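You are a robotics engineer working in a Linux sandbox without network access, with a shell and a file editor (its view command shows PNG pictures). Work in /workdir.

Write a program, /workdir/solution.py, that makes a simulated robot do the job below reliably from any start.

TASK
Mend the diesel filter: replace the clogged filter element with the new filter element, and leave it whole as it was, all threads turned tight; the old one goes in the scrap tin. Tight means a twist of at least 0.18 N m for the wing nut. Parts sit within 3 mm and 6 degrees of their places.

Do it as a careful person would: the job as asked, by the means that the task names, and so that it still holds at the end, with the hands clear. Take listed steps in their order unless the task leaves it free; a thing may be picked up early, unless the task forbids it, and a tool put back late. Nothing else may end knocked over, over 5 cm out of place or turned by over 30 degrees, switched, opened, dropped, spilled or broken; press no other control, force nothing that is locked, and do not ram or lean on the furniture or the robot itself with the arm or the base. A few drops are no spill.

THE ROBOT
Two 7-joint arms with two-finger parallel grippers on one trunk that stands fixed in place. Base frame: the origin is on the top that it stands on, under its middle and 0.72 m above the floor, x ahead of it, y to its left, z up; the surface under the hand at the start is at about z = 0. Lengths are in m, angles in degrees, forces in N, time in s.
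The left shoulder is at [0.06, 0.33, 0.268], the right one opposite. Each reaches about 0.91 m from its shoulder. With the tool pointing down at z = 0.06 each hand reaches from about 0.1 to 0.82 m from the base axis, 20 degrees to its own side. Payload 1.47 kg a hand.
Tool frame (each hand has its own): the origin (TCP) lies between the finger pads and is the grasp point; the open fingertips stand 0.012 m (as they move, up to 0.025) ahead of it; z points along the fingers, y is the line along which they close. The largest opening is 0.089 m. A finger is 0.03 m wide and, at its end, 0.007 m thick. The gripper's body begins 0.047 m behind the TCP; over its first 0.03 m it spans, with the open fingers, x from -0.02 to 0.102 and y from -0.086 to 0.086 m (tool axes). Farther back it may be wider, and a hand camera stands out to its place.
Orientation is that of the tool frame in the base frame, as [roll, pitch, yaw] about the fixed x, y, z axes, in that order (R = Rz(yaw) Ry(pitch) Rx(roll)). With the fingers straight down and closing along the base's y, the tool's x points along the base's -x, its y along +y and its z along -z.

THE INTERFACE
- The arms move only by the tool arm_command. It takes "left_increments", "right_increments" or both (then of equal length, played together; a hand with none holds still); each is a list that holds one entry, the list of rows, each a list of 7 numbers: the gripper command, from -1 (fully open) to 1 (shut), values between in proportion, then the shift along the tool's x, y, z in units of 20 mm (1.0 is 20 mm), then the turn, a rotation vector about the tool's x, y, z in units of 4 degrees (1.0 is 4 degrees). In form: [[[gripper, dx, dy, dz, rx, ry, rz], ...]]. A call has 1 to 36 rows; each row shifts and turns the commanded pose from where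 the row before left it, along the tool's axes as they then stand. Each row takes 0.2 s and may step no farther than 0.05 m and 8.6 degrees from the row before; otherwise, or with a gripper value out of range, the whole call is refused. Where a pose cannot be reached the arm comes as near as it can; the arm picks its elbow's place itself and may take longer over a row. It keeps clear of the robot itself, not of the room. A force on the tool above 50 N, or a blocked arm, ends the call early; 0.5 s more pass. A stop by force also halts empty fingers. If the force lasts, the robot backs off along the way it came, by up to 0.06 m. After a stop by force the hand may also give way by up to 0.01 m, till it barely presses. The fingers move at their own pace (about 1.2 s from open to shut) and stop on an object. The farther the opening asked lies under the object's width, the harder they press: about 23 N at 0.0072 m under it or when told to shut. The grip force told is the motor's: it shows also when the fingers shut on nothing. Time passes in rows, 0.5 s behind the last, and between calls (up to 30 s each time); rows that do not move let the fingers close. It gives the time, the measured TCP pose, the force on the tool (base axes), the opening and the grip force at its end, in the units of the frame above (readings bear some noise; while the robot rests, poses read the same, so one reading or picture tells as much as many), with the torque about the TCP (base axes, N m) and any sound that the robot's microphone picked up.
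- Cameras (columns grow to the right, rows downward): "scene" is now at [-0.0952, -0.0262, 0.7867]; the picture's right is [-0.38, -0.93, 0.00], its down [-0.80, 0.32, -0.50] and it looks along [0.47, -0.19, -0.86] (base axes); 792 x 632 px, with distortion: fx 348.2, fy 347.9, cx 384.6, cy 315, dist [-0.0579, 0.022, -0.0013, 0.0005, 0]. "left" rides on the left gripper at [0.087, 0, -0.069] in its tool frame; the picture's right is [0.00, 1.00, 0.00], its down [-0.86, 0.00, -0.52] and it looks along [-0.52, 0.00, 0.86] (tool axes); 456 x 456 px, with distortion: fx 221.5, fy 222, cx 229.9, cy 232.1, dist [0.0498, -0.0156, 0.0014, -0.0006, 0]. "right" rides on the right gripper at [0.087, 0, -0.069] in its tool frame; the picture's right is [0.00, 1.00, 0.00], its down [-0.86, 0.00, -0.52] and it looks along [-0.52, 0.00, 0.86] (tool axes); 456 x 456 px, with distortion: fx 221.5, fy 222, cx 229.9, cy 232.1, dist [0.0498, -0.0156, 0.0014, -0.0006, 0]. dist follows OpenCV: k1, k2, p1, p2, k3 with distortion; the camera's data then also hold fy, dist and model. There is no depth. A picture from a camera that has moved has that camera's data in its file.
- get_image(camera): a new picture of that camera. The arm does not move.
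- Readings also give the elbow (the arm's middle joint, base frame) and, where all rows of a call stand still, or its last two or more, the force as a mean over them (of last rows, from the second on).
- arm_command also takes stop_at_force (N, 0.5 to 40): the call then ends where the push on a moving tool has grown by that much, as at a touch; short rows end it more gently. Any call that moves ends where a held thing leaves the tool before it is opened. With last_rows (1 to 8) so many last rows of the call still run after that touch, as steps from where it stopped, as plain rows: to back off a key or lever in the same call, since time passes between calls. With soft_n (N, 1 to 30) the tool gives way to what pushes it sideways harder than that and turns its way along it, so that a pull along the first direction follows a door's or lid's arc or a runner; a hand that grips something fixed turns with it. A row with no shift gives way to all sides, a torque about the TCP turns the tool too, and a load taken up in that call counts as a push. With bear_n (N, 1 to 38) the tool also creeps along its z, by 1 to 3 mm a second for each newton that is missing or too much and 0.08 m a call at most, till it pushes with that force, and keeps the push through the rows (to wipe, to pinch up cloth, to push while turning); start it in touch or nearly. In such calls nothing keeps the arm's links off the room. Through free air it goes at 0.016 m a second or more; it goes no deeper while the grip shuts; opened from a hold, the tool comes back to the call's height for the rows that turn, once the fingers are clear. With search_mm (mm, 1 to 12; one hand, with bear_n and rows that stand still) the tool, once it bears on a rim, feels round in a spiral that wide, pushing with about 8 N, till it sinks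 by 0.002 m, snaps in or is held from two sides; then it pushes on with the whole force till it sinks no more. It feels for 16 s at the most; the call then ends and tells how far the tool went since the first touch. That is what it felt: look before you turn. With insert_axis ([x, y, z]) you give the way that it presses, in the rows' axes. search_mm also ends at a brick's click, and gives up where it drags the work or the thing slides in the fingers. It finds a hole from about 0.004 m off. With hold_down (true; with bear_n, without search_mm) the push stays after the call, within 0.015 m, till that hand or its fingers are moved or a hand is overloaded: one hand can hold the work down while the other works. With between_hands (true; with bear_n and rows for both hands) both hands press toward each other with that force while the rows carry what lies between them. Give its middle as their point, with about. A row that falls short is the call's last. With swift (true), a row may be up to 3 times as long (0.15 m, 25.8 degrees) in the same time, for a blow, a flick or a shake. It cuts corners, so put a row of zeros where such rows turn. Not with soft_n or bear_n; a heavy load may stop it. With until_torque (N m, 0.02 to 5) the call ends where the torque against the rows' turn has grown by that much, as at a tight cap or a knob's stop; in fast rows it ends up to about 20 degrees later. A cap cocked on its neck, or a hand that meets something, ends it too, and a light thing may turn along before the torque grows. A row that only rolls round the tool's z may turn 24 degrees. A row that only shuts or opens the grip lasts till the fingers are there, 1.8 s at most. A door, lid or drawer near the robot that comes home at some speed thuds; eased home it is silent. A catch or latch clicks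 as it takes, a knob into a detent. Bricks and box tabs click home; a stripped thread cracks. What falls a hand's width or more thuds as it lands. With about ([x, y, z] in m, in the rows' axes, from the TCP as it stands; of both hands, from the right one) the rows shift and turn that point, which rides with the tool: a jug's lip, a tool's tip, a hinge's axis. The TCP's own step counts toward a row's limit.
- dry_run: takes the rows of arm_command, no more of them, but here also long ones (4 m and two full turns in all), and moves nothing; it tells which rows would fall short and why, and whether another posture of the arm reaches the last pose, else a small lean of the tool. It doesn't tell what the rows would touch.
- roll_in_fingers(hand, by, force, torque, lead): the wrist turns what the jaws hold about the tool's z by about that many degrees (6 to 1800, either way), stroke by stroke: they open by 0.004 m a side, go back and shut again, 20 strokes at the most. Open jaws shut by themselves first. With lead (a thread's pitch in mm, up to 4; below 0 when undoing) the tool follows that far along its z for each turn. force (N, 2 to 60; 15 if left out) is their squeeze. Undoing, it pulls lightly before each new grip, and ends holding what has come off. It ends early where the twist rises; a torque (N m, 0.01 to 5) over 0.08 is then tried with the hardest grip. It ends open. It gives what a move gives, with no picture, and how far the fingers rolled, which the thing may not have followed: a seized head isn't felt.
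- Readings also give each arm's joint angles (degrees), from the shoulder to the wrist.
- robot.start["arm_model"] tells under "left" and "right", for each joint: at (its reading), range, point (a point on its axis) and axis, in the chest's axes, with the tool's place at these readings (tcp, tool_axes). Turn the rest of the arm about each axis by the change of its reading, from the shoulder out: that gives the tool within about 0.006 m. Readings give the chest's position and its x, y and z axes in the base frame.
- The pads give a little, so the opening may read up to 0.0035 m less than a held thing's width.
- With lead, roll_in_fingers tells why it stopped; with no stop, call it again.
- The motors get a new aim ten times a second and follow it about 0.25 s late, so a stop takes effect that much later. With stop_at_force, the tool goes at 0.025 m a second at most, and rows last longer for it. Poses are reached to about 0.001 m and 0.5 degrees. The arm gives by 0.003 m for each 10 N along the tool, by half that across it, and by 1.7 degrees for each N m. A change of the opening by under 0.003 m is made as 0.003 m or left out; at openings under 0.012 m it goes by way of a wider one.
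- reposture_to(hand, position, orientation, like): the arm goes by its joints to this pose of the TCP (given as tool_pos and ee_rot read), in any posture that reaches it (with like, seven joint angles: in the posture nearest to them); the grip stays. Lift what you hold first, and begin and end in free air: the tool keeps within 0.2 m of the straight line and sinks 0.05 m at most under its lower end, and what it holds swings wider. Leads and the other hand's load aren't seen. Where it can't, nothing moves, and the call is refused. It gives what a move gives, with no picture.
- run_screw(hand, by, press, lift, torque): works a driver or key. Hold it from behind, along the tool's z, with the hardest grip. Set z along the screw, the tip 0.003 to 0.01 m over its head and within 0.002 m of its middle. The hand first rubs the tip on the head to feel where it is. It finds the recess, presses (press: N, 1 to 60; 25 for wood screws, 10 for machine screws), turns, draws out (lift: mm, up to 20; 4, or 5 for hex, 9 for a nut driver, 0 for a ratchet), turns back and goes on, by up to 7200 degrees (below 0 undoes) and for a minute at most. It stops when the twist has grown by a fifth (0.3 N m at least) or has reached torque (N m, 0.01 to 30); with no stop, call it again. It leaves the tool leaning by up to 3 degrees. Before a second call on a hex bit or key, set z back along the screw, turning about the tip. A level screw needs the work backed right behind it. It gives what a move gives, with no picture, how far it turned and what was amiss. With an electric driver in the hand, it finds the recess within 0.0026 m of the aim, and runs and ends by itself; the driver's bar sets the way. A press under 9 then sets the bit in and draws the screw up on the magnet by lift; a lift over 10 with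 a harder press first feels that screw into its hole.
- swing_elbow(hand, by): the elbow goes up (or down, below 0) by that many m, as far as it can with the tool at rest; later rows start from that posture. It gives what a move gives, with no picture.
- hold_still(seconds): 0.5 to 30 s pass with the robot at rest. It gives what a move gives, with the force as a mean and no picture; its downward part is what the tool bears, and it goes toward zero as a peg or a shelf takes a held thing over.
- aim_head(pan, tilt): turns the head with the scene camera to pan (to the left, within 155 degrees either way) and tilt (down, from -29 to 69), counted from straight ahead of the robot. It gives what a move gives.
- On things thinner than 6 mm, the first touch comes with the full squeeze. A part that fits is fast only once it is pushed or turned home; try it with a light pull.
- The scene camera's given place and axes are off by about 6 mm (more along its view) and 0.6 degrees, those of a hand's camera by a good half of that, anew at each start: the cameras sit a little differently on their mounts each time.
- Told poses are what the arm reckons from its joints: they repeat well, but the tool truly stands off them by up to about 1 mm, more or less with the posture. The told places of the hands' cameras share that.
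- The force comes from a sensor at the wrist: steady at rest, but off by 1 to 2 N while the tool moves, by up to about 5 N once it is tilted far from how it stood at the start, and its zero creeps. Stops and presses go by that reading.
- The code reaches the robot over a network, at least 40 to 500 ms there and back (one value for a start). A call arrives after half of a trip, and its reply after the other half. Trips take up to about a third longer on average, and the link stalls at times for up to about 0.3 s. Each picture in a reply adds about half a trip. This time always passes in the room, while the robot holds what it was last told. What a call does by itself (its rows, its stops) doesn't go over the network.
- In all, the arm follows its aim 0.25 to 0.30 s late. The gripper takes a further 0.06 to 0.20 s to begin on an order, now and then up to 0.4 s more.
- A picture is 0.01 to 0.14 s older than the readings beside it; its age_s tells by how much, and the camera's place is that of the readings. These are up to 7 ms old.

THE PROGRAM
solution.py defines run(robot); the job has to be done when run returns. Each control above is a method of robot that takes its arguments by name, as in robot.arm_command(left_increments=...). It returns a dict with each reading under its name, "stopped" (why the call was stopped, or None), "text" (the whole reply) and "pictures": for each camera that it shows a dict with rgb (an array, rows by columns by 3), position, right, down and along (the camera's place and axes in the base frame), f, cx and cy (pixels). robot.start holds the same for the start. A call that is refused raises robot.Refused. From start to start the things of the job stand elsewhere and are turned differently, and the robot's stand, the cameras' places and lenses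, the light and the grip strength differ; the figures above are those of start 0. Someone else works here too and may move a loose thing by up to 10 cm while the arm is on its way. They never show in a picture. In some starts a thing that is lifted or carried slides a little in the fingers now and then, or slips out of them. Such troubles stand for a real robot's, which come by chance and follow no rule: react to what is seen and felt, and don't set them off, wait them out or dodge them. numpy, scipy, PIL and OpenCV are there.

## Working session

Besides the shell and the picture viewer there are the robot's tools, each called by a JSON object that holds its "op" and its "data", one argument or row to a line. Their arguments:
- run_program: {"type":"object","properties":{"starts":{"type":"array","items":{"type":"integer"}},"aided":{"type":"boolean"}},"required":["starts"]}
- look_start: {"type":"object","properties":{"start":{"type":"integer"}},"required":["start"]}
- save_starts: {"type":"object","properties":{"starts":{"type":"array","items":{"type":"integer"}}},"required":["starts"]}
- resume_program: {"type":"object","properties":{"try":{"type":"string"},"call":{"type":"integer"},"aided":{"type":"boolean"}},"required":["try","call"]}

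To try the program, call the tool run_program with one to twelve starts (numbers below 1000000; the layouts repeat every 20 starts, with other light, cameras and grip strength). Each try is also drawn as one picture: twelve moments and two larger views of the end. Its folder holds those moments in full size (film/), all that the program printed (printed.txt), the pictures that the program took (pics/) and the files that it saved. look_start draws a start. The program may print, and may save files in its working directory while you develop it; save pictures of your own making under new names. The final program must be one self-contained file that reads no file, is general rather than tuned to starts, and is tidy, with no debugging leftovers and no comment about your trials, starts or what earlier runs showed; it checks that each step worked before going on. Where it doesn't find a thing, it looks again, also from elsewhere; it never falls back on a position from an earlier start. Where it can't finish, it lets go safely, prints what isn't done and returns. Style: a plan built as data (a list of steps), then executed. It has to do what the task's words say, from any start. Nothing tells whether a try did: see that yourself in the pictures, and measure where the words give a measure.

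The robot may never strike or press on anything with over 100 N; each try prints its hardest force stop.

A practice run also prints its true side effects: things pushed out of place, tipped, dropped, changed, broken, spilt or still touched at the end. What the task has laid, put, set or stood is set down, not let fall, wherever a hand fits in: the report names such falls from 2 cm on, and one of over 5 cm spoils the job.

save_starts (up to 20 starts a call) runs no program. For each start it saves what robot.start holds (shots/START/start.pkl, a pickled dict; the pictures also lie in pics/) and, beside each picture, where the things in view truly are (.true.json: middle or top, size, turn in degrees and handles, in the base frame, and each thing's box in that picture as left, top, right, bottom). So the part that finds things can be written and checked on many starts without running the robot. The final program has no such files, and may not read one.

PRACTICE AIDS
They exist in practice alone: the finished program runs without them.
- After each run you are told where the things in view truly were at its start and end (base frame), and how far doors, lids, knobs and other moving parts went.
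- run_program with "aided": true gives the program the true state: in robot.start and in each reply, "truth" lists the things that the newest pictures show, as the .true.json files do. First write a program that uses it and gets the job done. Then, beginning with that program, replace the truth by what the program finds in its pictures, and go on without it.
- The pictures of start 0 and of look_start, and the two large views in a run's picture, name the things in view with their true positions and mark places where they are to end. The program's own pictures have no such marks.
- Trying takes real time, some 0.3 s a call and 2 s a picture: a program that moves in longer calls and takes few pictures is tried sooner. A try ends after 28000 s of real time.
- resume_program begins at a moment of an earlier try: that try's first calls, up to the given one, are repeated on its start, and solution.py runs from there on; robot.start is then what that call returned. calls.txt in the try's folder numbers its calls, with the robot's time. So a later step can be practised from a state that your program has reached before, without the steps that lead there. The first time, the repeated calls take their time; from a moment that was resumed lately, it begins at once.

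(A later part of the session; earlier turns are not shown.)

```bash
cd /workdir; cut -c1-190 runs/014_start118/log.txt | tail -n +91 | grep -v "sighted.*body"; grep -h "thread\|#.*TOUCH" runs/014_start10[12]/log.txt | grep -c thread; grep -h "thread" runs/014_start10[12]/log.txt | awk '{printf "%s ",$3}'; grep -h "line_up\|slide_on False\|REPOS\|dry" runs/014_start10[12]/log.txt | cut -c1-190
```

```text
[563]   #300 stopped in row 7 (right hand): TOUCH [0.3483, 0.1873, 0.1097] [0.8, 0.2, -0.3] w 0.0507
[570]   sighted p49 True new e=0.84 c=0.05 x=416 at (348.2 187.5 69.6) tilt 0 | true d=(0.2 0.5 -0.4) tilt 0
[570]   slide_on True
[570] STEP fit_plate call 306 cpu 92
[570]  grasp plate (451.8 123.8 44.0) y30 l0 w36
[576]   sighted p50 True plate e=0.76 c=0.56 x=503 at (451.8 123.5 22.0) tilt 0 | true d=(-0.2 0.5 -0.0) tilt 0
[580]   sighted p51 True plate e=0.77 c=0.41 x=450 at (451.8 123.4 22.0) tilt 0 | true d=(-0.2 0.4 0.0) tilt 0
[583]   grasped plate (451.8 123.5 44.0) y21 l0 w0 w 0.0199
[587] Trouble: the pressure plate has slipped out of the hand
[600]   REPOSTURE [ -2.3  30.6  82.4  83.  -30.4  92.2 -12.2]
[602]   dry right hand would fall short: row 3, 4 (row 3: the arm is stretched; short by 0.056 m and 23.0 degrees; no clear posture reaches the last pos
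[614]   places plate ['(450.0 124.0)', '(348.5 187.4)', '(296.0 36.0)', '(350.0 140.0)', '(556.0 -440.0)', '(438.0 -580.0)'] [0.452, 0.124, 0.022]
[627]   inspect p57 True (450.0 124.0 14.3) plate e=0.77 c=0.83 x=941 at (452.0 124.3 22.4) tilt 2 | true d=(0.0 0.3 0.4) tilt 0
[627]  grasp plate (451.9 124.2 44.0) y30 l0 w36
[646]   sighted p58 True plate e=0.76 c=0.69 x=507 at (452.0 124.3 22.0) tilt 0 | true d=(-0.0 0.3 -0.0) tilt 0
[650]   sighted p59 True plate e=0.78 c=0.54 x=467 at (452.0 124.1 22.0) tilt 0 | true d=(-0.0 0.1 0.0) tilt 0
[653]   grasped plate (452.0 124.3 44.0) y30 l0 w0 w 0.0192
[661]   line_up p60 (0.0 0.0) load (0.5 0.0 27.7) plate e=0.77 c=0.10 x=410 at (348.9 186.4 176.1) tilt 0 | true d=(-1.1 0.4 3.1) tilt 0 aim-meas (-0.6 0.9 0.6)
[664]   #363 stopped in row 12 (right hand): TOUCH [0.3488, 0.186, 0.1796] [-0.4, 0.5, 0.2] w 0.0192
[664]   slide_on False
[667]   line_up p61 (1.1 0.0) load (0.4 0.0 27.8) plate e=0.78 c=0.18 x=406 at (348.6 186.3 175.0) tilt 0 | true d=(-1.4 0.3 1.0) tilt 0 aim-meas (0.0 1.1 0.3)
[670]   #367 stopped in row 10 (right hand): TOUCH [0.3496, 0.1863, 0.1803] [0.1, 0.2, -1.1] w 0.0192
[670]   slide_on False
[674]   line_up p62 (-1.1 0.0) load (0.5 0.0 27.7) plate e=0.77 c=0.18 x=406 at (348.8 185.8 175.3) tilt 0 | true d=(0.8 -0.2 2.3) tilt 0 aim-meas (-0.4 1.2 0.5)
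[679]   #372 stopped in row 17 (right hand): TOUCH [0.3476, 0.1864, 0.1628] [0.1, 0.4, -1.0] w 0.0192
[679]   slide_on False
[683]   line_up p63 (0.0 1.0) load (0.4 0.0 27.7) plate e=0.78 c=0.17 x=406 at (348.1 186.4 174.6) tilt 0 | true d=(-0.9 0.4 1.6) tilt 0 aim-meas (-0.6 1.9 0.6)
[689]   #377 stopped in row 25 (right hand): TOUCH [0.3489, 0.1872, 0.1339] [0.3, 0.2, 0.1] w 0.0192
[696]   sighted p64 True plate e=0.82 c=0.90 x=375 at (348.2 187.2 113.4) tilt 0 | true d=(-0.8 0.2 1.4) tilt 0
[696]   slide_on True
[696] STEP fit_cover call 383 cpu 109
[696]  grasp cover (350.5 45.4 99.0) y-240 l0 w40
[707]   sighted p65 True cover e=0.71 c=0.70 x=1117 at (350.8 45.2 49.4) tilt 0 | true d=(-0.2 0.2 -0.6) tilt 0
[711]   sighted p66 True cover e=0.68 c=0.67 x=1153 at (350.8 45.2 49.3) tilt 0 | true d=(-0.2 0.2 -0.7) tilt 0
[714]   grasped cover (350.8 45.2 99.0) y-239 l0 w0 w 0.0232
[727]   line_up p67 (0.0 0.0) load (-0.9 0.1 84.6) cover e=0.64 c=0.44 x=1095 at (350.4 185.9 202.4) tilt 1 | true d=(0.4 0.9 -0.6) tilt 0 aim-meas (-1.0 1.5 -0.1)
[733]   #399 stopped in row 26 (right hand): TOUCH [0.3474, 0.186, 0.1848] [0.2, 2.1, -1.2] w 0.0232
[733]   slide_on False
[738]   line_up p68 (1.1 0.0) load (-1.0 0.1 84.6) cover e=0.64 c=0.45 x=1094 at (348.8 185.0 202.3) tilt 1 | true d=(-1.2 0.0 -0.7) tilt 0 aim-meas (-0.7 1.5 0.1)
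[744]   #404 stopped in row 27 (right hand): TOUCH [0.3486, 0.186, 0.1853] [-0.4, 1.0, -1.2] w 0.0232
[744]   slide_on False
[750]   line_up p69 (-1.1 0.0) load (-1.0 0.1 84.6) cover e=0.65 c=0.46 x=1094 at (348.7 184.9 202.5) tilt 1 | true d=(-0.3 -0.1 -0.5) tilt 0 aim-meas (-1.5 1.8 0.5)
[756]   #410 stopped in row 27 (right hand): TOUCH [0.3466, 0.186, 0.1848] [0.2, 0.4, -1.6] w 0.0232
[756]   slide_on False
[762]   line_up p70 (0.0 1.0) load (-1.0 0.1 84.6) cover e=0.64 c=0.44 x=1094 at (348.9 185.2 202.4) tilt 1 | true d=(-0.1 -0.8 -0.6) tilt 0 aim-meas (-0.1 1.3 -0.2)
[770]   #416 stopped in row 36 (right hand): TOUCH [0.3474, 0.1863, 0.1551] [0.4, 0.6, -2.5] w 0.0232
[777]   sighted p71 True cover e=0.67 c=0.63 x=1067 at (348.8 186.3 105.1) tilt 0 | true d=(-0.2 0.3 -0.9) tilt 0
[777]   slide_on True
[777] STEP fit_washer call 422 cpu 116
[777]  grasp washer (253.2 240.9 40.7) y-60 l0 w46
[784]   sighted p72 True washer e=0.71 c=0.69 x=307 at (253.2 240.9 17.5) tilt 0 | true d=(-0.8 -0.1 -0.5) tilt 0
[788]   sighted p73 True washer e=0.60 c=0.56 x=329 at (253.0 240.6 17.5) tilt 0 | true d=(-1.0 -0.4 -0.5) tilt 0
[790]   grasped washer (253.2 240.9 40.7) y-52 l0 w0 w 0.03
[798]   line_up p74 (0.0 0.0) load (0.4 0.1 26.6) washer e=0.81 c=0.35 x=285 at (348.7 185.2 169.8) tilt 0 | true d=(-0.3 0.2 -1.2) tilt 0 aim-meas (-1.2 1.0 -0.1)
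[802]   #438 stopped in row 14 (right hand): TOUCH [0.3494, 0.1863, 0.174] [0.3, 1.8, -1.4] w 0.03
[802]   slide_on False
[805]   line_up p75 (1.1 0.0) load (0.0 0.1 26.9) washer e=0.81 c=0.35 x=288 at (349.4 184.7 170.8) tilt 1 | true d=(0.4 -0.3 -1.2) tilt 0 aim-meas (-0.6 1.9 -0.9)
[809]   #442 stopped in row 15 (right hand): TOUCH [0.3494, 0.186, 0.1758] [0.3, 2.6, -1.6] w 0.03
[809]   slide_on False
[813]   line_up p76 (-1.1 0.0) load (-0.2 0.1 27.2) washer e=0.81 c=0.05 x=287 at (349.0 184.9 171.5) tilt 1 | true d=(2.0 -0.1 -0.5) tilt 0 aim-meas (-0.6 1.4 -0.5)
[817]   #447 stopped in row 14 (right hand): TOUCH [0.3478, 0.1858, 0.1774] [1.2, 0.2, 0.0] w 0.03
[817]   slide_on False
[821]   line_up p77 (0.0 1.0) load (0.0 0.1 26.9) washer e=0.81 c=0.39 x=288 at (348.4 185.8 171.1) tilt 1 | true d=(-0.6 -0.2 0.1) tilt 0 aim-meas (-1.2 1.8 0.9)
[826]   #452 stopped in row 20 (right hand): TOUCH [0.3493, 0.1861, 0.1659] [0.5, -0.1, -0.1] w 0.03
[832]   sighted p78 True washer e=0.76 c=0.49 x=243 at (348.5 186.1 141.8) tilt 0 | true d=(0.5 0.1 -1.2) tilt 0
[832]   slide_on True
[832] STEP fit_nut call 458 cpu 121
[832]  grasp nut (249.3 173.5 53.0) y1 l0 w20
[838]   sighted p79 True nut e=0.68 c=-0.14 x=400 at (248.9 173.3 26.8) tilt 0 | true d=(-0.1 0.3 -0.2) tilt 0
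[842]   sighted p80 True nut e=0.62 c=-0.23 x=425 at (249.2 173.3 26.8) tilt 0 | true d=(0.2 0.3 -0.2) tilt 0
[845]   grasped nut (248.9 173.3 53.0) y1 l0 w0 w 0.004
[852]   line_up p81 (0.0 0.0) load (0.6 0.1 37.9) nut e=0.56 c=-0.56 x=133 at (348.3 185.1 180.1) tilt 1 | true d=(-0.7 0.1 0.1) tilt 0 aim-meas (-0.6 1.6 0.2)
[856]   #475 stopped in row 8 (right hand): TOUCH [0.3494, 0.1859, 0.1903] [0.6, 2.1, -3.8] w 0.004
[862]   thread True (349.0 187.0 189.6)
[864] STEP tighten call 479 cpu 124
[864]  grasp nut (348.4 187.0 190.3) y0 l0 w20
[872]   sighted p82 True nut e=0.75 c=-0.23 x=411 at (348.2 185.9 164.1) tilt 0 | true d=(-0.8 -0.1 1.1) tilt 0
[878]   grasped nut (348.7 185.8 190.3) y0 l0 w0 w 0.004
[950]   #503 stopped in row 10 (right hand): the torque grew by the amount asked [0.3485, 0.1835, 0.1855] [0.1, -0.2, -0.2] w 0.004
[965] The wing nut is turned tight with 0.25 N m.
[965] STEP check call 516 cpu 126
[971]   sighted p83 True cover e=0.66 c=0.68 x=847 at (349.1 184.2 105.3) tilt 0 | true d=(0.1 0.2 -0.7) tilt 0
[971]   sighted p83 True nut e=0.75 c=-0.42 x=373 at (348.6 184.4 157.4) tilt 1 | true d=(-0.4 0.4 0.4) tilt 0
[984]   inspect p86 True (235.5 22.3 55.0) old e=0.80 c=0.75 x=1399 at (235.8 22.3 55.0) tilt 0 | true d=(-0.2 0.3 1.0) tilt 0
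[994]   REPOSTURE [ 11.8  16.2  54.7  83.8 -13.   86.9 -23.7]
[996] The filter is mended.
22
True True True True True True True True True False True True True True True True True True True True False True [134]   REPOSTURE [-18.2 -10.3  69.8 100.2   9.8  83.6 -39.9]
[507]   line_up p47 (0.0 0.0) load (0.9 0.1 74.1) new e=0.69 c=0.45 x=695 at (298.4 142.2 203.4) tilt 0 | true d=(-1.6 0.2 1.4) tilt 180 aim-meas (-0.5 -0.1 1.1)
[542]   line_up p51 (0.0 0.0) load (0.7 0.1 28.0) plate e=0.79 c=0.04 x=417 at (298.5 141.6 175.9) tilt 0 | true d=(-1.5 -0.4 2.9) tilt 0 aim-meas (-0.5 0.0 0.4)
[582]   line_up p55 (0.0 0.0) load (0.7 0.1 83.9) cover e=0.65 c=0.57 x=1154 at (299.2 141.9 202.8) tilt 1 | true d=(0.2 -0.1 -0.2) tilt 0 aim-meas (-0.3 -0.4 0.1)
[614]   line_up p59 (0.0 0.0) load (-0.8 0.1 26.2) washer e=0.87 c=-0.40 x=268 at (299.5 142.1 169.1) tilt 0 | true d=(1.5 1.1 -1.9) tilt 0 aim-meas (-0.1 0.0 0.1)
[648]   line_up p63 (0.0 0.0) load (-0.7 0.1 38.0) nut e=0.55 c=-0.43 x=140 at (298.8 141.2 180.3) tilt 2 | true d=(-0.2 0.2 0.3) tilt 0 aim-meas (-0.4 0.0 -0.4)
[781]   REPOSTURE [ -4.4  -6.5  58.8 100.5   5.6  82.8 -36.6]
[429]   line_up p35 (0.0 0.0) load (-1.3 0.3 75.1) new e=0.71 c=0.57 x=673 at (350.6 42.0 203.1) tilt 1 | true d=(2.6 -0.0 0.1) tilt 0 aim-meas (-0.1 -0.9 0.2)
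[470]   line_up p39 (0.0 0.0) load (-1.8 0.1 29.8) plate e=0.73 c=-0.22 x=372 at (352.0 41.9 174.4) tilt 1 | true d=(3.0 -0.1 -1.6) tilt 0 aim-meas (-0.4 -0.8 -0.4)
[516]   line_up p43 (0.0 0.0) load (-0.5 0.4 84.3) cover e=0.54 c=0.39 x=1122 at (351.0 41.5 201.9) tilt 0 | true d=(-0.0 0.5 -0.1) tilt 0 aim-meas (-0.9 -0.3 0.2)
[551]   line_up p47 (0.0 0.0) load (-0.8 0.2 26.6) washer e=0.84 c=-0.54 x=266 at (351.6 41.3 169.5) tilt 2 | true d=(2.6 0.3 -1.5) tilt 0 aim-meas (-0.4 -0.5 0.2)
[588]   line_up p51 (0.0 0.0) load (-1.7 0.2 37.9) nut e=0.51 c=0.02 x=119 at (351.4 41.9 179.6) tilt 2 | true d=(1.4 -0.1 -0.4) tilt 0 aim-meas (-1.0 -1.0 0.4)
[735]   REPOSTURE [-60.6  27.4 122.8 108.3 -23.1  87.7 -23.6]
```

```bash
cd /workdir && ls && cat build.sh && wc -l src/*.py dev/*.py && cat src/10_geometry.py src/30_motion.py
```

```text
build.sh
dev
last.sh
mont.py
pics
runs
shots
solution.py
src
start0
summ.py
#!/bin/bash
# usage: build.sh [dev [drops]]
cd /workdir; cat src/[0-9]*.py > solution.py
if [ "$1" = dev ]; then sed "s/^DROPS = 0/DROPS = ${2:-0}/" dev/harness.py >> solution.py; fi
python3 -m pyflakes solution.py 2>/dev/null; python3 -c "exec(open('/workdir/solution.py').read())" && wc -l solution.py
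   232 src/10_geometry.py
   392 src/20_vision.py
   148 src/30_motion.py
   220 src/40_bench.py
   542 src/50_job.py
   263 dev/a1.py
   284 dev/a2.py
    62 dev/ba.py
    19 dev/data.py
    17 dev/e1.py
    24 dev/e2.py
    31 dev/e3.py
    27 dev/e4.py
    36 dev/e5.py
    18 dev/e6.py
    11 dev/e7.py
   118 dev/e8.py
    17 dev/e9.py
    27 dev/eng.py
    10 dev/geo.py
    80 dev/harness.py
    86 dev/lib0.py
    15 dev/pkmont.py
  2679 total
from contextlib import suppress
from dataclasses import dataclass
from functools import cached_property, lru_cache
from itertools import chain
from typing import NamedTuple

import cv2
import numpy as np
from scipy.spatial.transform import Rotation

MM = 0.001
UP = np.array([0.0, 0.0, 1.0])


# ---------------------------------------------------------------- geometry

def turn(axes, degrees):
    return Rotation.from_euler(axes, degrees, degrees=True).as_matrix()


def at(point, z):
    """The point moved to the height z."""
    return np.array([point[0], point[1], z], float)


def length(vectors):
    return np.sqrt(np.einsum('...i,...i', vectors, vectors))


def unit(vectors):
    return vectors / np.maximum(length(vectors), 1e-12)[..., None]


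def heading(vector):
    return float(np.degrees(np.arctan2(vector[1], vector[0])))


def wrapped(degrees, period=360):
    return (degrees + period / 2) % period - period / 2


def lattice(*axes):
    return np.stack(np.meshgrid(*axes, indexing='ij'), -1).reshape(-1, len(axes))


def patch(middle, half, spacing):
    """A square grid of spots (x, y) round the middle."""
    return middle[:2] + lattice(*[np.arange(-half, half + 1e-6, spacing)] * 2)


class Pose:
    """A frame: its origin and its axes (as columns) in the frame above it."""

    def __init__(self, origin=(0, 0, 0), axes=np.eye(3)):
        self.origin, self.axes = np.array(origin, float), np.array(axes, float)

    def outward(self, points):
        return points @ self.axes.T + self.origin

    def inward(self, points):
        return (points - self.origin) @ self.axes

    def __matmul__(self, other):
        return Pose(self.outward(other.origin), self.axes @ other.axes)

    def inverse(self):
        return Pose(-self.origin @ self.axes, self.axes.T)

    def nudged(self, step):
        """Shifted by step[:3] and turned about its origin by the rotation vector step[3:]."""
        return Pose(self.origin + step[:3], Rotation.from_rotvec(step[3:]).as_matrix() @ self.axes)

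    @property
    def tilt(self):
        return float(np.degrees(np.arccos(np.clip(self.axes[2, 2], -1, 1))))


# ---------------------------------------------------------------- shapes

class Piece:
    """A solid made from an outline (mm, counter-clockwise, across and up).

    The outline is swept round the z axis, or round a rectangular core of the given half
    sides. With a thickness it is a flat blade in the xz plane instead, mirrored in x.
    So many last corners of the outline as `dark` tells lie too deep inside to be seen.
    """
    CELL = 0.25 * MM
    RIM = 0.02

    def __init__(self, outline, core=(0, 0), thickness=0, dark=0, place=Pose()):
        self.outline, self.core = np.array(outline, float) * MM, np.array(core, float) * MM
        self.thickness, self.lit, self.place = thickness * MM, self.outline[:len(outline) - dark], place
        self.corner = np.array([-self.RIM, self.outline[:, 1].min() - self.RIM])
        cells = np.ceil((self.outline.max(0) + self.RIM - self.corner) / self.CELL).astype(int)
        solid = np.zeros(cells[::-1], np.uint8)
        for side in (1, -1):
            cv2.fillPoly(solid, [np.rint((self.outline * [side, 1] - self.corner) / self.CELL).astype(np.int32)], 1)
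        outside, inside = (cv2.distanceTransform(m, cv2.DIST_L2, 5) for m in (1 - solid, solid))
        self.chart = (outside - np.maximum(inside - 1, 0)).T * self.CELL

    def distance(self, points):
        """Signed distance from the surface."""
        p = self.place.inward(points)
        x, y = np.abs(p[..., 0]), np.abs(p[..., 1])
        across = x if self.thickness else np.hypot(np.maximum(x - self.core[0], 0), np.maximum(y - self.core[1], 0))
        i, j = (across - self.corner[0]) / self.CELL, (p[..., 2] - self.corner[1]) / self.CELL
        ic, jc = np.minimum(i, self.chart.shape[0] - 1), np.clip(j, 0, self.chart.shape[1] - 1)
        distance = self.chart[(ic + 0.5).astype(int), (jc + 0.5).astype(int)] + np.hypot(i - ic, j - jc) * self.CELL
        return np.maximum(distance, y - self.thickness / 2) if self.thickness else distance

    def sides(self):
        return zip(self.outline, np.roll(self.outline, -1, 0))

    def ring(self, radius, z, spacing):
        count = 4 * int(np.clip(np.ceil(1.6 * radius / spacing), 1 if self.core.any() else 3, 16))
        angles = (np.arange(count) + 0.5) * 2 * np.pi / count
        rays = np.c_[np.cos(angles), np.sin(angles)]
        corners = np.c_[radius / np.cos(np.pi / count) * rays + np.sign(rays) * self.core, np.full(count, z)]
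        return list(zip(corners, np.roll(corners, -1, 0)))

    def creases(self, spacing):
        """The sharp edges, as pairs of end points."""
        if self.thickness:
            half = self.thickness / 2
            return [(np.array([m * a[0], y0, a[1]]), np.array([m * c[0], y1, c[1]])) for a, b in self.sides()
                    for m in (1, -1) for y0, c, y1 in ((half, b, half), (-half, b, -half), (half, a, -half))]
        return [line for radius, z in self.lit if radius > 0 for line in self.ring(radius, z, spacing)]

    def contours(self, eye):
        """The lines along which the swept faces turn away from the eye, as pairs of end points."""
        if self.thickness or self.core.any():
            return []
        eye, lines = self.place.inward(eye), []
        for (r0, z0), (r1, z1) in self.sides():
            if z1 - z0 > 2.5 * MM:
                cosine = (r0 + (r1 - r0) * (eye[2] - z0) / (z1 - z0)) / max(np.hypot(eye[0], eye[1]), 1e-9)
                for angle in np.arctan2(eye[1], eye[0]) + np.arccos(cosine) * np.array([1, -1]) if abs(cosine) < 1 else ():
                    ray = np.array([np.cos(angle), np.sin(angle), 0])
                    lines.append((r0 * ray + z0 * UP, r1 * ray + z1 * UP))
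        return lines

    def strokes(self, lines, spacing):
        """Cuts lines into short strokes: their middles and their spans."""
        middles, spans = [np.zeros((0, 3))], [np.zeros((0, 3))]
        for a, b in lines:
            count = max(1, round(length(b - a) / spacing))
            middles.append(a + np.outer((np.arange(count) + 0.5) / count, b - a))
            spans.append(np.tile((b - a) / count, (count, 1)))
        return self.place.outward(np.vstack(middles)), np.vstack(spans) @ self.place.axes.T

    def faces(self, spacing):
        """Points spread over the surface, with their outward normals."""
        if self.thickness:
            middle = self.outline.mean(0)
            spots = np.vstack([[middle], middle + 0.6 * (self.outline - middle)])
            found = [(m * x, s * self.thickness / 2, z, 0, s, 0) for x, z in spots for m in (1, -1) for s in (1, -1)]
        else:
            found = []
            for a, b in self.sides():
                count, (dr, dz) = round(length(b - a) / spacing + 0.2), unit(b - a)
                for radius, z in a + np.outer((np.arange(count) + 0.5) / max(count, 1), b - a):
                    if radius > 0:
                        middles = self.strokes(self.ring(radius, z, spacing), spacing)
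                        points, spans = self.place.inward(middles[0]), unit(middles[1] @ self.place.axes)
                        found += list(np.c_[points, dz * spans[:, 1], -dz * spans[:, 0], np.full(len(points), -dr)])
        found = np.array(found).reshape(-1, 6)
        return self.place.outward(found[:, :3]), found[:, 3:] @ self.place.axes.T


class Shape:
    """A rigid thing made of pieces; its origin is the middle of its foot."""

    def __init__(self, *pieces, spacing):
        self.pieces, self.spacing = pieces, spacing * MM
        self.creases = self._join(p.strokes(p.creases(self.spacing), self.spacing) for p in pieces)
        self.skin, self.normals = self._join(p.faces(2 * self.spacing) for p in pieces)
        self.hull = np.vstack([self.creases[0], self.skin])
        self.middle = UP * (self.hull[:, 2].max() + self.hull[:, 2].min()) / 2
        self.height = self.hull[:, 2].max()
        self.radius = length(self.hull[:, :2]).max()
        self.reach = length(self.hull - self.middle).max()

    @staticmethod
    def _join(pairs):
        return tuple(np.vstack(column) for column in zip(*pairs))

    def distance(self, points):
        return np.min([piece.distance(points) for piece in self.pieces], axis=0)

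    def edges(self, eye):
        """The strokes that may show as edges from the eye: their middles and their spans."""
        return self._join([self.creases] + [p.strokes(p.contours(eye), self.spacing) for p in self.pieces])

    def hides(self, points, eye, steps=24):
        """Whether the shape stands between each of the points and the eye."""
        rays = unit(eye - points)
        nearest = np.sum((self.middle - points) * rays, -1)
        chord = np.sqrt(np.maximum(self.reach ** 2 - length(self.middle - points) ** 2 + nearest ** 2, 0))
        first, last = np.maximum(nearest - chord, 0.8 * MM), nearest + chord
        crossing, hidden = np.flatnonzero(last > first), np.zeros(len(points), bool)
        way = first[crossing, None] + (last - first)[crossing, None] * np.linspace(0, 1, steps) ** 1.6
        marched = points[crossing, None] + way[..., None] * rays[crossing, None]
        hidden[crossing] = (self.distance(marched) < -0.3 * MM).any(-1)
        return hidden


def tube(inner, outer, height):
    return [(inner, 0), (outer, 0), (outer, height), (inner, height)]


def nipple(side):
    outline = [(0, 35), (9, 35), (9, 50), (4.5, 50), (4.5, 68), (0, 68)]
    return Piece(outline, place=Pose(28.5 * MM * UP, turn('y', 90 * side)))


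def bolt_hole(x, y):
    return Piece([(0, 11), (4.5, 12), (0, 12)], place=Pose((x * MM, y * MM, 0)))


NUT = Shape(Piece([(5.1, 0), (10.4, 0), (8.6, 12), (5.1, 12)]),
            Piece([(9.6, 2.6), (20, 6.3), (24.5, 16.6), (21, 23.5), (13.6, 23.1), (8.4, 12)], thickness=4), spacing=2)
WASHER = Shape(Piece(tube(6, 14.9, 5)), spacing=2)
COVER = Shape(Piece([(32.5, 6), (37, 6), (37, 0), (40, 0), (40, 8.7), (36.1, 9), (35.8, 47.6), (32.3, 54), (12, 54),
                     (12, 69), (6, 69), (6, 50), (32.5, 50)], dark=2), spacing=4)
PLATE = Shape(Piece([(5.7, 0), (21.8, 0), (22, 2.8), (10, 3), (9.8, 14), (5.7, 14)]), spacing=2.5)
ELEMENT = Shape(Piece([(9.4, 0), (25.9, 0), (25.9, 2.4), (25.9, 67.6), (25.9, 70), (9.4, 70)]), spacing=4)
BODY = Shape(Piece(tube(0, 1, 12), core=(69, 44)),
             Piece([(0, 12), (35.7, 12), (35.7, 62), (31.4, 62), (31.4, 20), (0, 20)]),
             Piece([(0, 20), (5, 20), (5, 136), (3.3, 138), (0, 138)]),
             nipple(1), nipple(-1), *(bolt_hole(x, y) for x in (57, -57) for y in (32, -32)), spacing=4)
TIN = Shape(Piece([(0, 0), (9, 0), (10.5, 35), (7.5, 34.5), (6.4, 3), (0, 3)], core=(44.4, 39.4)), spacing=6)
BOARD = Shape(Piece(tube(0, 1, 15), core=(162.5, 133.5)), spacing=12)


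# ---------------------------------------------------------------- motion

FULLY_OPEN = 0.0887


class Trouble(Exception):
    """Something did not go as it should."""


class Stance(NamedTuple):
    """A pose of the tool and an opening of its jaws.

    At yaw 0 the tool points down and closes along y, with its camera on the robot's side.
    Lean tips it about the line along which it closes, so that the camera rises.
    """
    position: np.ndarray
    yaw: float
    lean: float = 0.0
    opening: float = FULLY_OPEN
    roll: float = 0.0

    @property
    def pose(self):
        return Pose(self.position, turn('ZXY', [self.yaw, self.roll, 180 + self.lean]))

    def but(self, **changes):
        return self._replace(**changes)

    def shifted(self, step):
        return self.but(position=self.position + step)

    def at_height(self, z):
        return self.but(position=at(self.position, z))

    def toward(self, goal, step=0.03, swing=8.0):
        """The stances on the straight way to the goal, at most step (m) and swing (degrees) apart."""
        first, last = (np.array([*s.position, s.yaw, s.lean, s.roll]) for s in (self, goal))
        count = int(np.ceil(max(length((last - first)[:3]) / step, length((last - first)[3:]) / swing, 1) - 1e-6))
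        return [Stance(row[:3].round(4), row[3], row[4], goal.opening, row[5]) for row in np.linspace(first, last, count + 1)[1:]]

    def through(self, goals, step=0.03, swing=8.0):
        return [stance for start, goal in zip([self, *goals], goals) for stance in start.toward(goal, step, swing)]


@lru_cache(maxsize=None)
def hand_hull(millimetres):
    """Points on the fingers, the gripper, its camera and the wrist, in the tool's frame, at that opening."""
    gap, tip, parts = millimetres * MM / 2, fingertip(millimetres * MM), []
    for back in np.arange(0, tip + 0.047, 0.006):
        outer = min(gap + np.interp(back, *FINGER.T), 0.086)
        parts.append(lattice(np.linspace(-0.015, 0.015, 5), [-outer, -gap, gap, outer], [tip - back]))
    parts.append(lattice([-0.023, 0, 0.023], np.linspace(-0.088, 0.088, 13), [-0.045, -0.061, -0.077]))
    parts.append(lattice(np.linspace(0.04, 0.105, 5), np.linspace(-0.06, 0.06, 9), [-0.045, -0.077]))
    parts.append(lattice([-0.044, 0.05, 0.105], np.linspace(-0.06, 0.06, 7), [-0.09, -0.11, -0.135, -0.16]))
    parts.append(lattice([-0.05, 0, 0.05], [-0.05, 0, 0.05], np.linspace(-0.32, -0.185, 6)))
    return np.vstack(parts)


def outline(stance):
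    """The hand's hull in that stance, in the base frame."""
    return stance.pose.outward(hand_hull(round(stance.opening / MM)))


class Hand:
    """One arm with its gripper and its camera; it keeps count of the stance that it was last told."""

    def __init__(self, robot, side):
        self.robot, self.side, self.reading, self.mount = robot, side, robot.start, Mount()
        self.aim = self.measured(Stance(np.zeros(3), 0))

    def read(self, name):
        return np.array(self.reading[f'{self.side}_{name}'], float)

    @property
    def pose(self):
        return Pose(self.read('tool_pos'), turn('xyz', self.read('ee_rot')))

    @property
    def opening(self):
        return float(self.read('width'))

    def measured(self, near):
        """The stance as it is read, with its yaw wound like that of a stance near it."""
        yaw, roll, pitch = Rotation.from_matrix(self.pose.axes).as_euler('ZXY', degrees=True)
        return Stance(self.pose.origin, near.yaw + wrapped(yaw - near.yaw), wrapped(pitch - 180), near.opening, roll)

    def miss(self, stance):
        """How far the hand is from the stance; a degree counts as a millimetre."""
        step = self.pose.inverse() @ stance.pose
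        return length(step.origin) + np.degrees(Rotation.from_matrix(step.axes).magnitude()) * MM

    def rows(self, path):
        rows = []
        for before, after in zip([self.aim, *path], path):
            step = before.pose.inverse() @ after.pose
            spin = Rotation.from_matrix(step.axes).as_rotvec(degrees=True)
            rows.append([max(1 - 2 * after.opening / FULLY_OPEN, -1), *step.origin / 0.02, *spin / 4])
        return {f'{self.side}_increments': [np.round(rows, 6).tolist()]}

    def follow(self, path, **guard):
        """Goes through the stances; False if the guard (stop_at_force on an upright way, until_torque) ended that."""
        for first in range(0, len(path), 36):
            start, leg = self.aim, path[first:first + 36]
            self.reading = self.robot.arm_command(**self.rows(leg), **guard)
            self.aim, stopped, text = leg[-1], self.reading['stopped'], self.reading['text']
            if "on the row's line" in text:
                self.aim = min(leg, key=self.miss).at_height(self.pose.origin[2])
                return False
            if stopped or 'out of reach' in text or self.miss(self.aim) > 8 * MM:
                self.aim = self.measured(min([start, *leg], key=self.miss)).but(opening=leg[-1].opening)
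                if 'grew' in text:
                    return False
                raise Trouble(f'the {self.side} arm did not get there: {stopped or "out of reach"}')
        return True

    def move(self, goal, step=0.03, swing=8.0, **guard):
        return self.follow(self.aim.toward(goal, step, swing), **guard)

    def set_jaws(self, opening):
        self.move(self.aim.but(opening=opening))

    def feel_down(self, z, step, force):
        """Sinks toward the height z till the force tells of a touch; gives how far above z that was."""
        self.move(self.aim.at_height(z), step, stop_at_force=force)
        return self.aim.position[2] - z

    def rest(self, seconds=0.5):
        self.reading = self.robot.hold_still(seconds=seconds)

    def reaches(self, goals):
        """Whether the arm can go through these stances from where it is."""
        try:
            return 'fall short' not in self.robot.dry_run(**self.rows(self.aim.through(goals, 0.2, 45)))['text']
        except self.robot.Refused:
            return False

    def reposture(self, goal, joints):
        """Goes to the stance by the joints, into the posture nearest to the given joint angles."""
        orientation = Rotation.from_matrix(goal.pose.axes).as_euler('xyz', degrees=True)
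        self.reading = self.robot.reposture_to(hand=self.side, position=goal.position.tolist(),
                                               orientation=orientation.tolist(), like=joints.tolist())
        self.aim = self.measured(goal.but(opening=self.aim.opening))

    def look(self):
        picture = self.robot.get_image(camera=self.side)['pictures'][self.side]
        return View(picture, self.mount, self.pose, self.opening)
```

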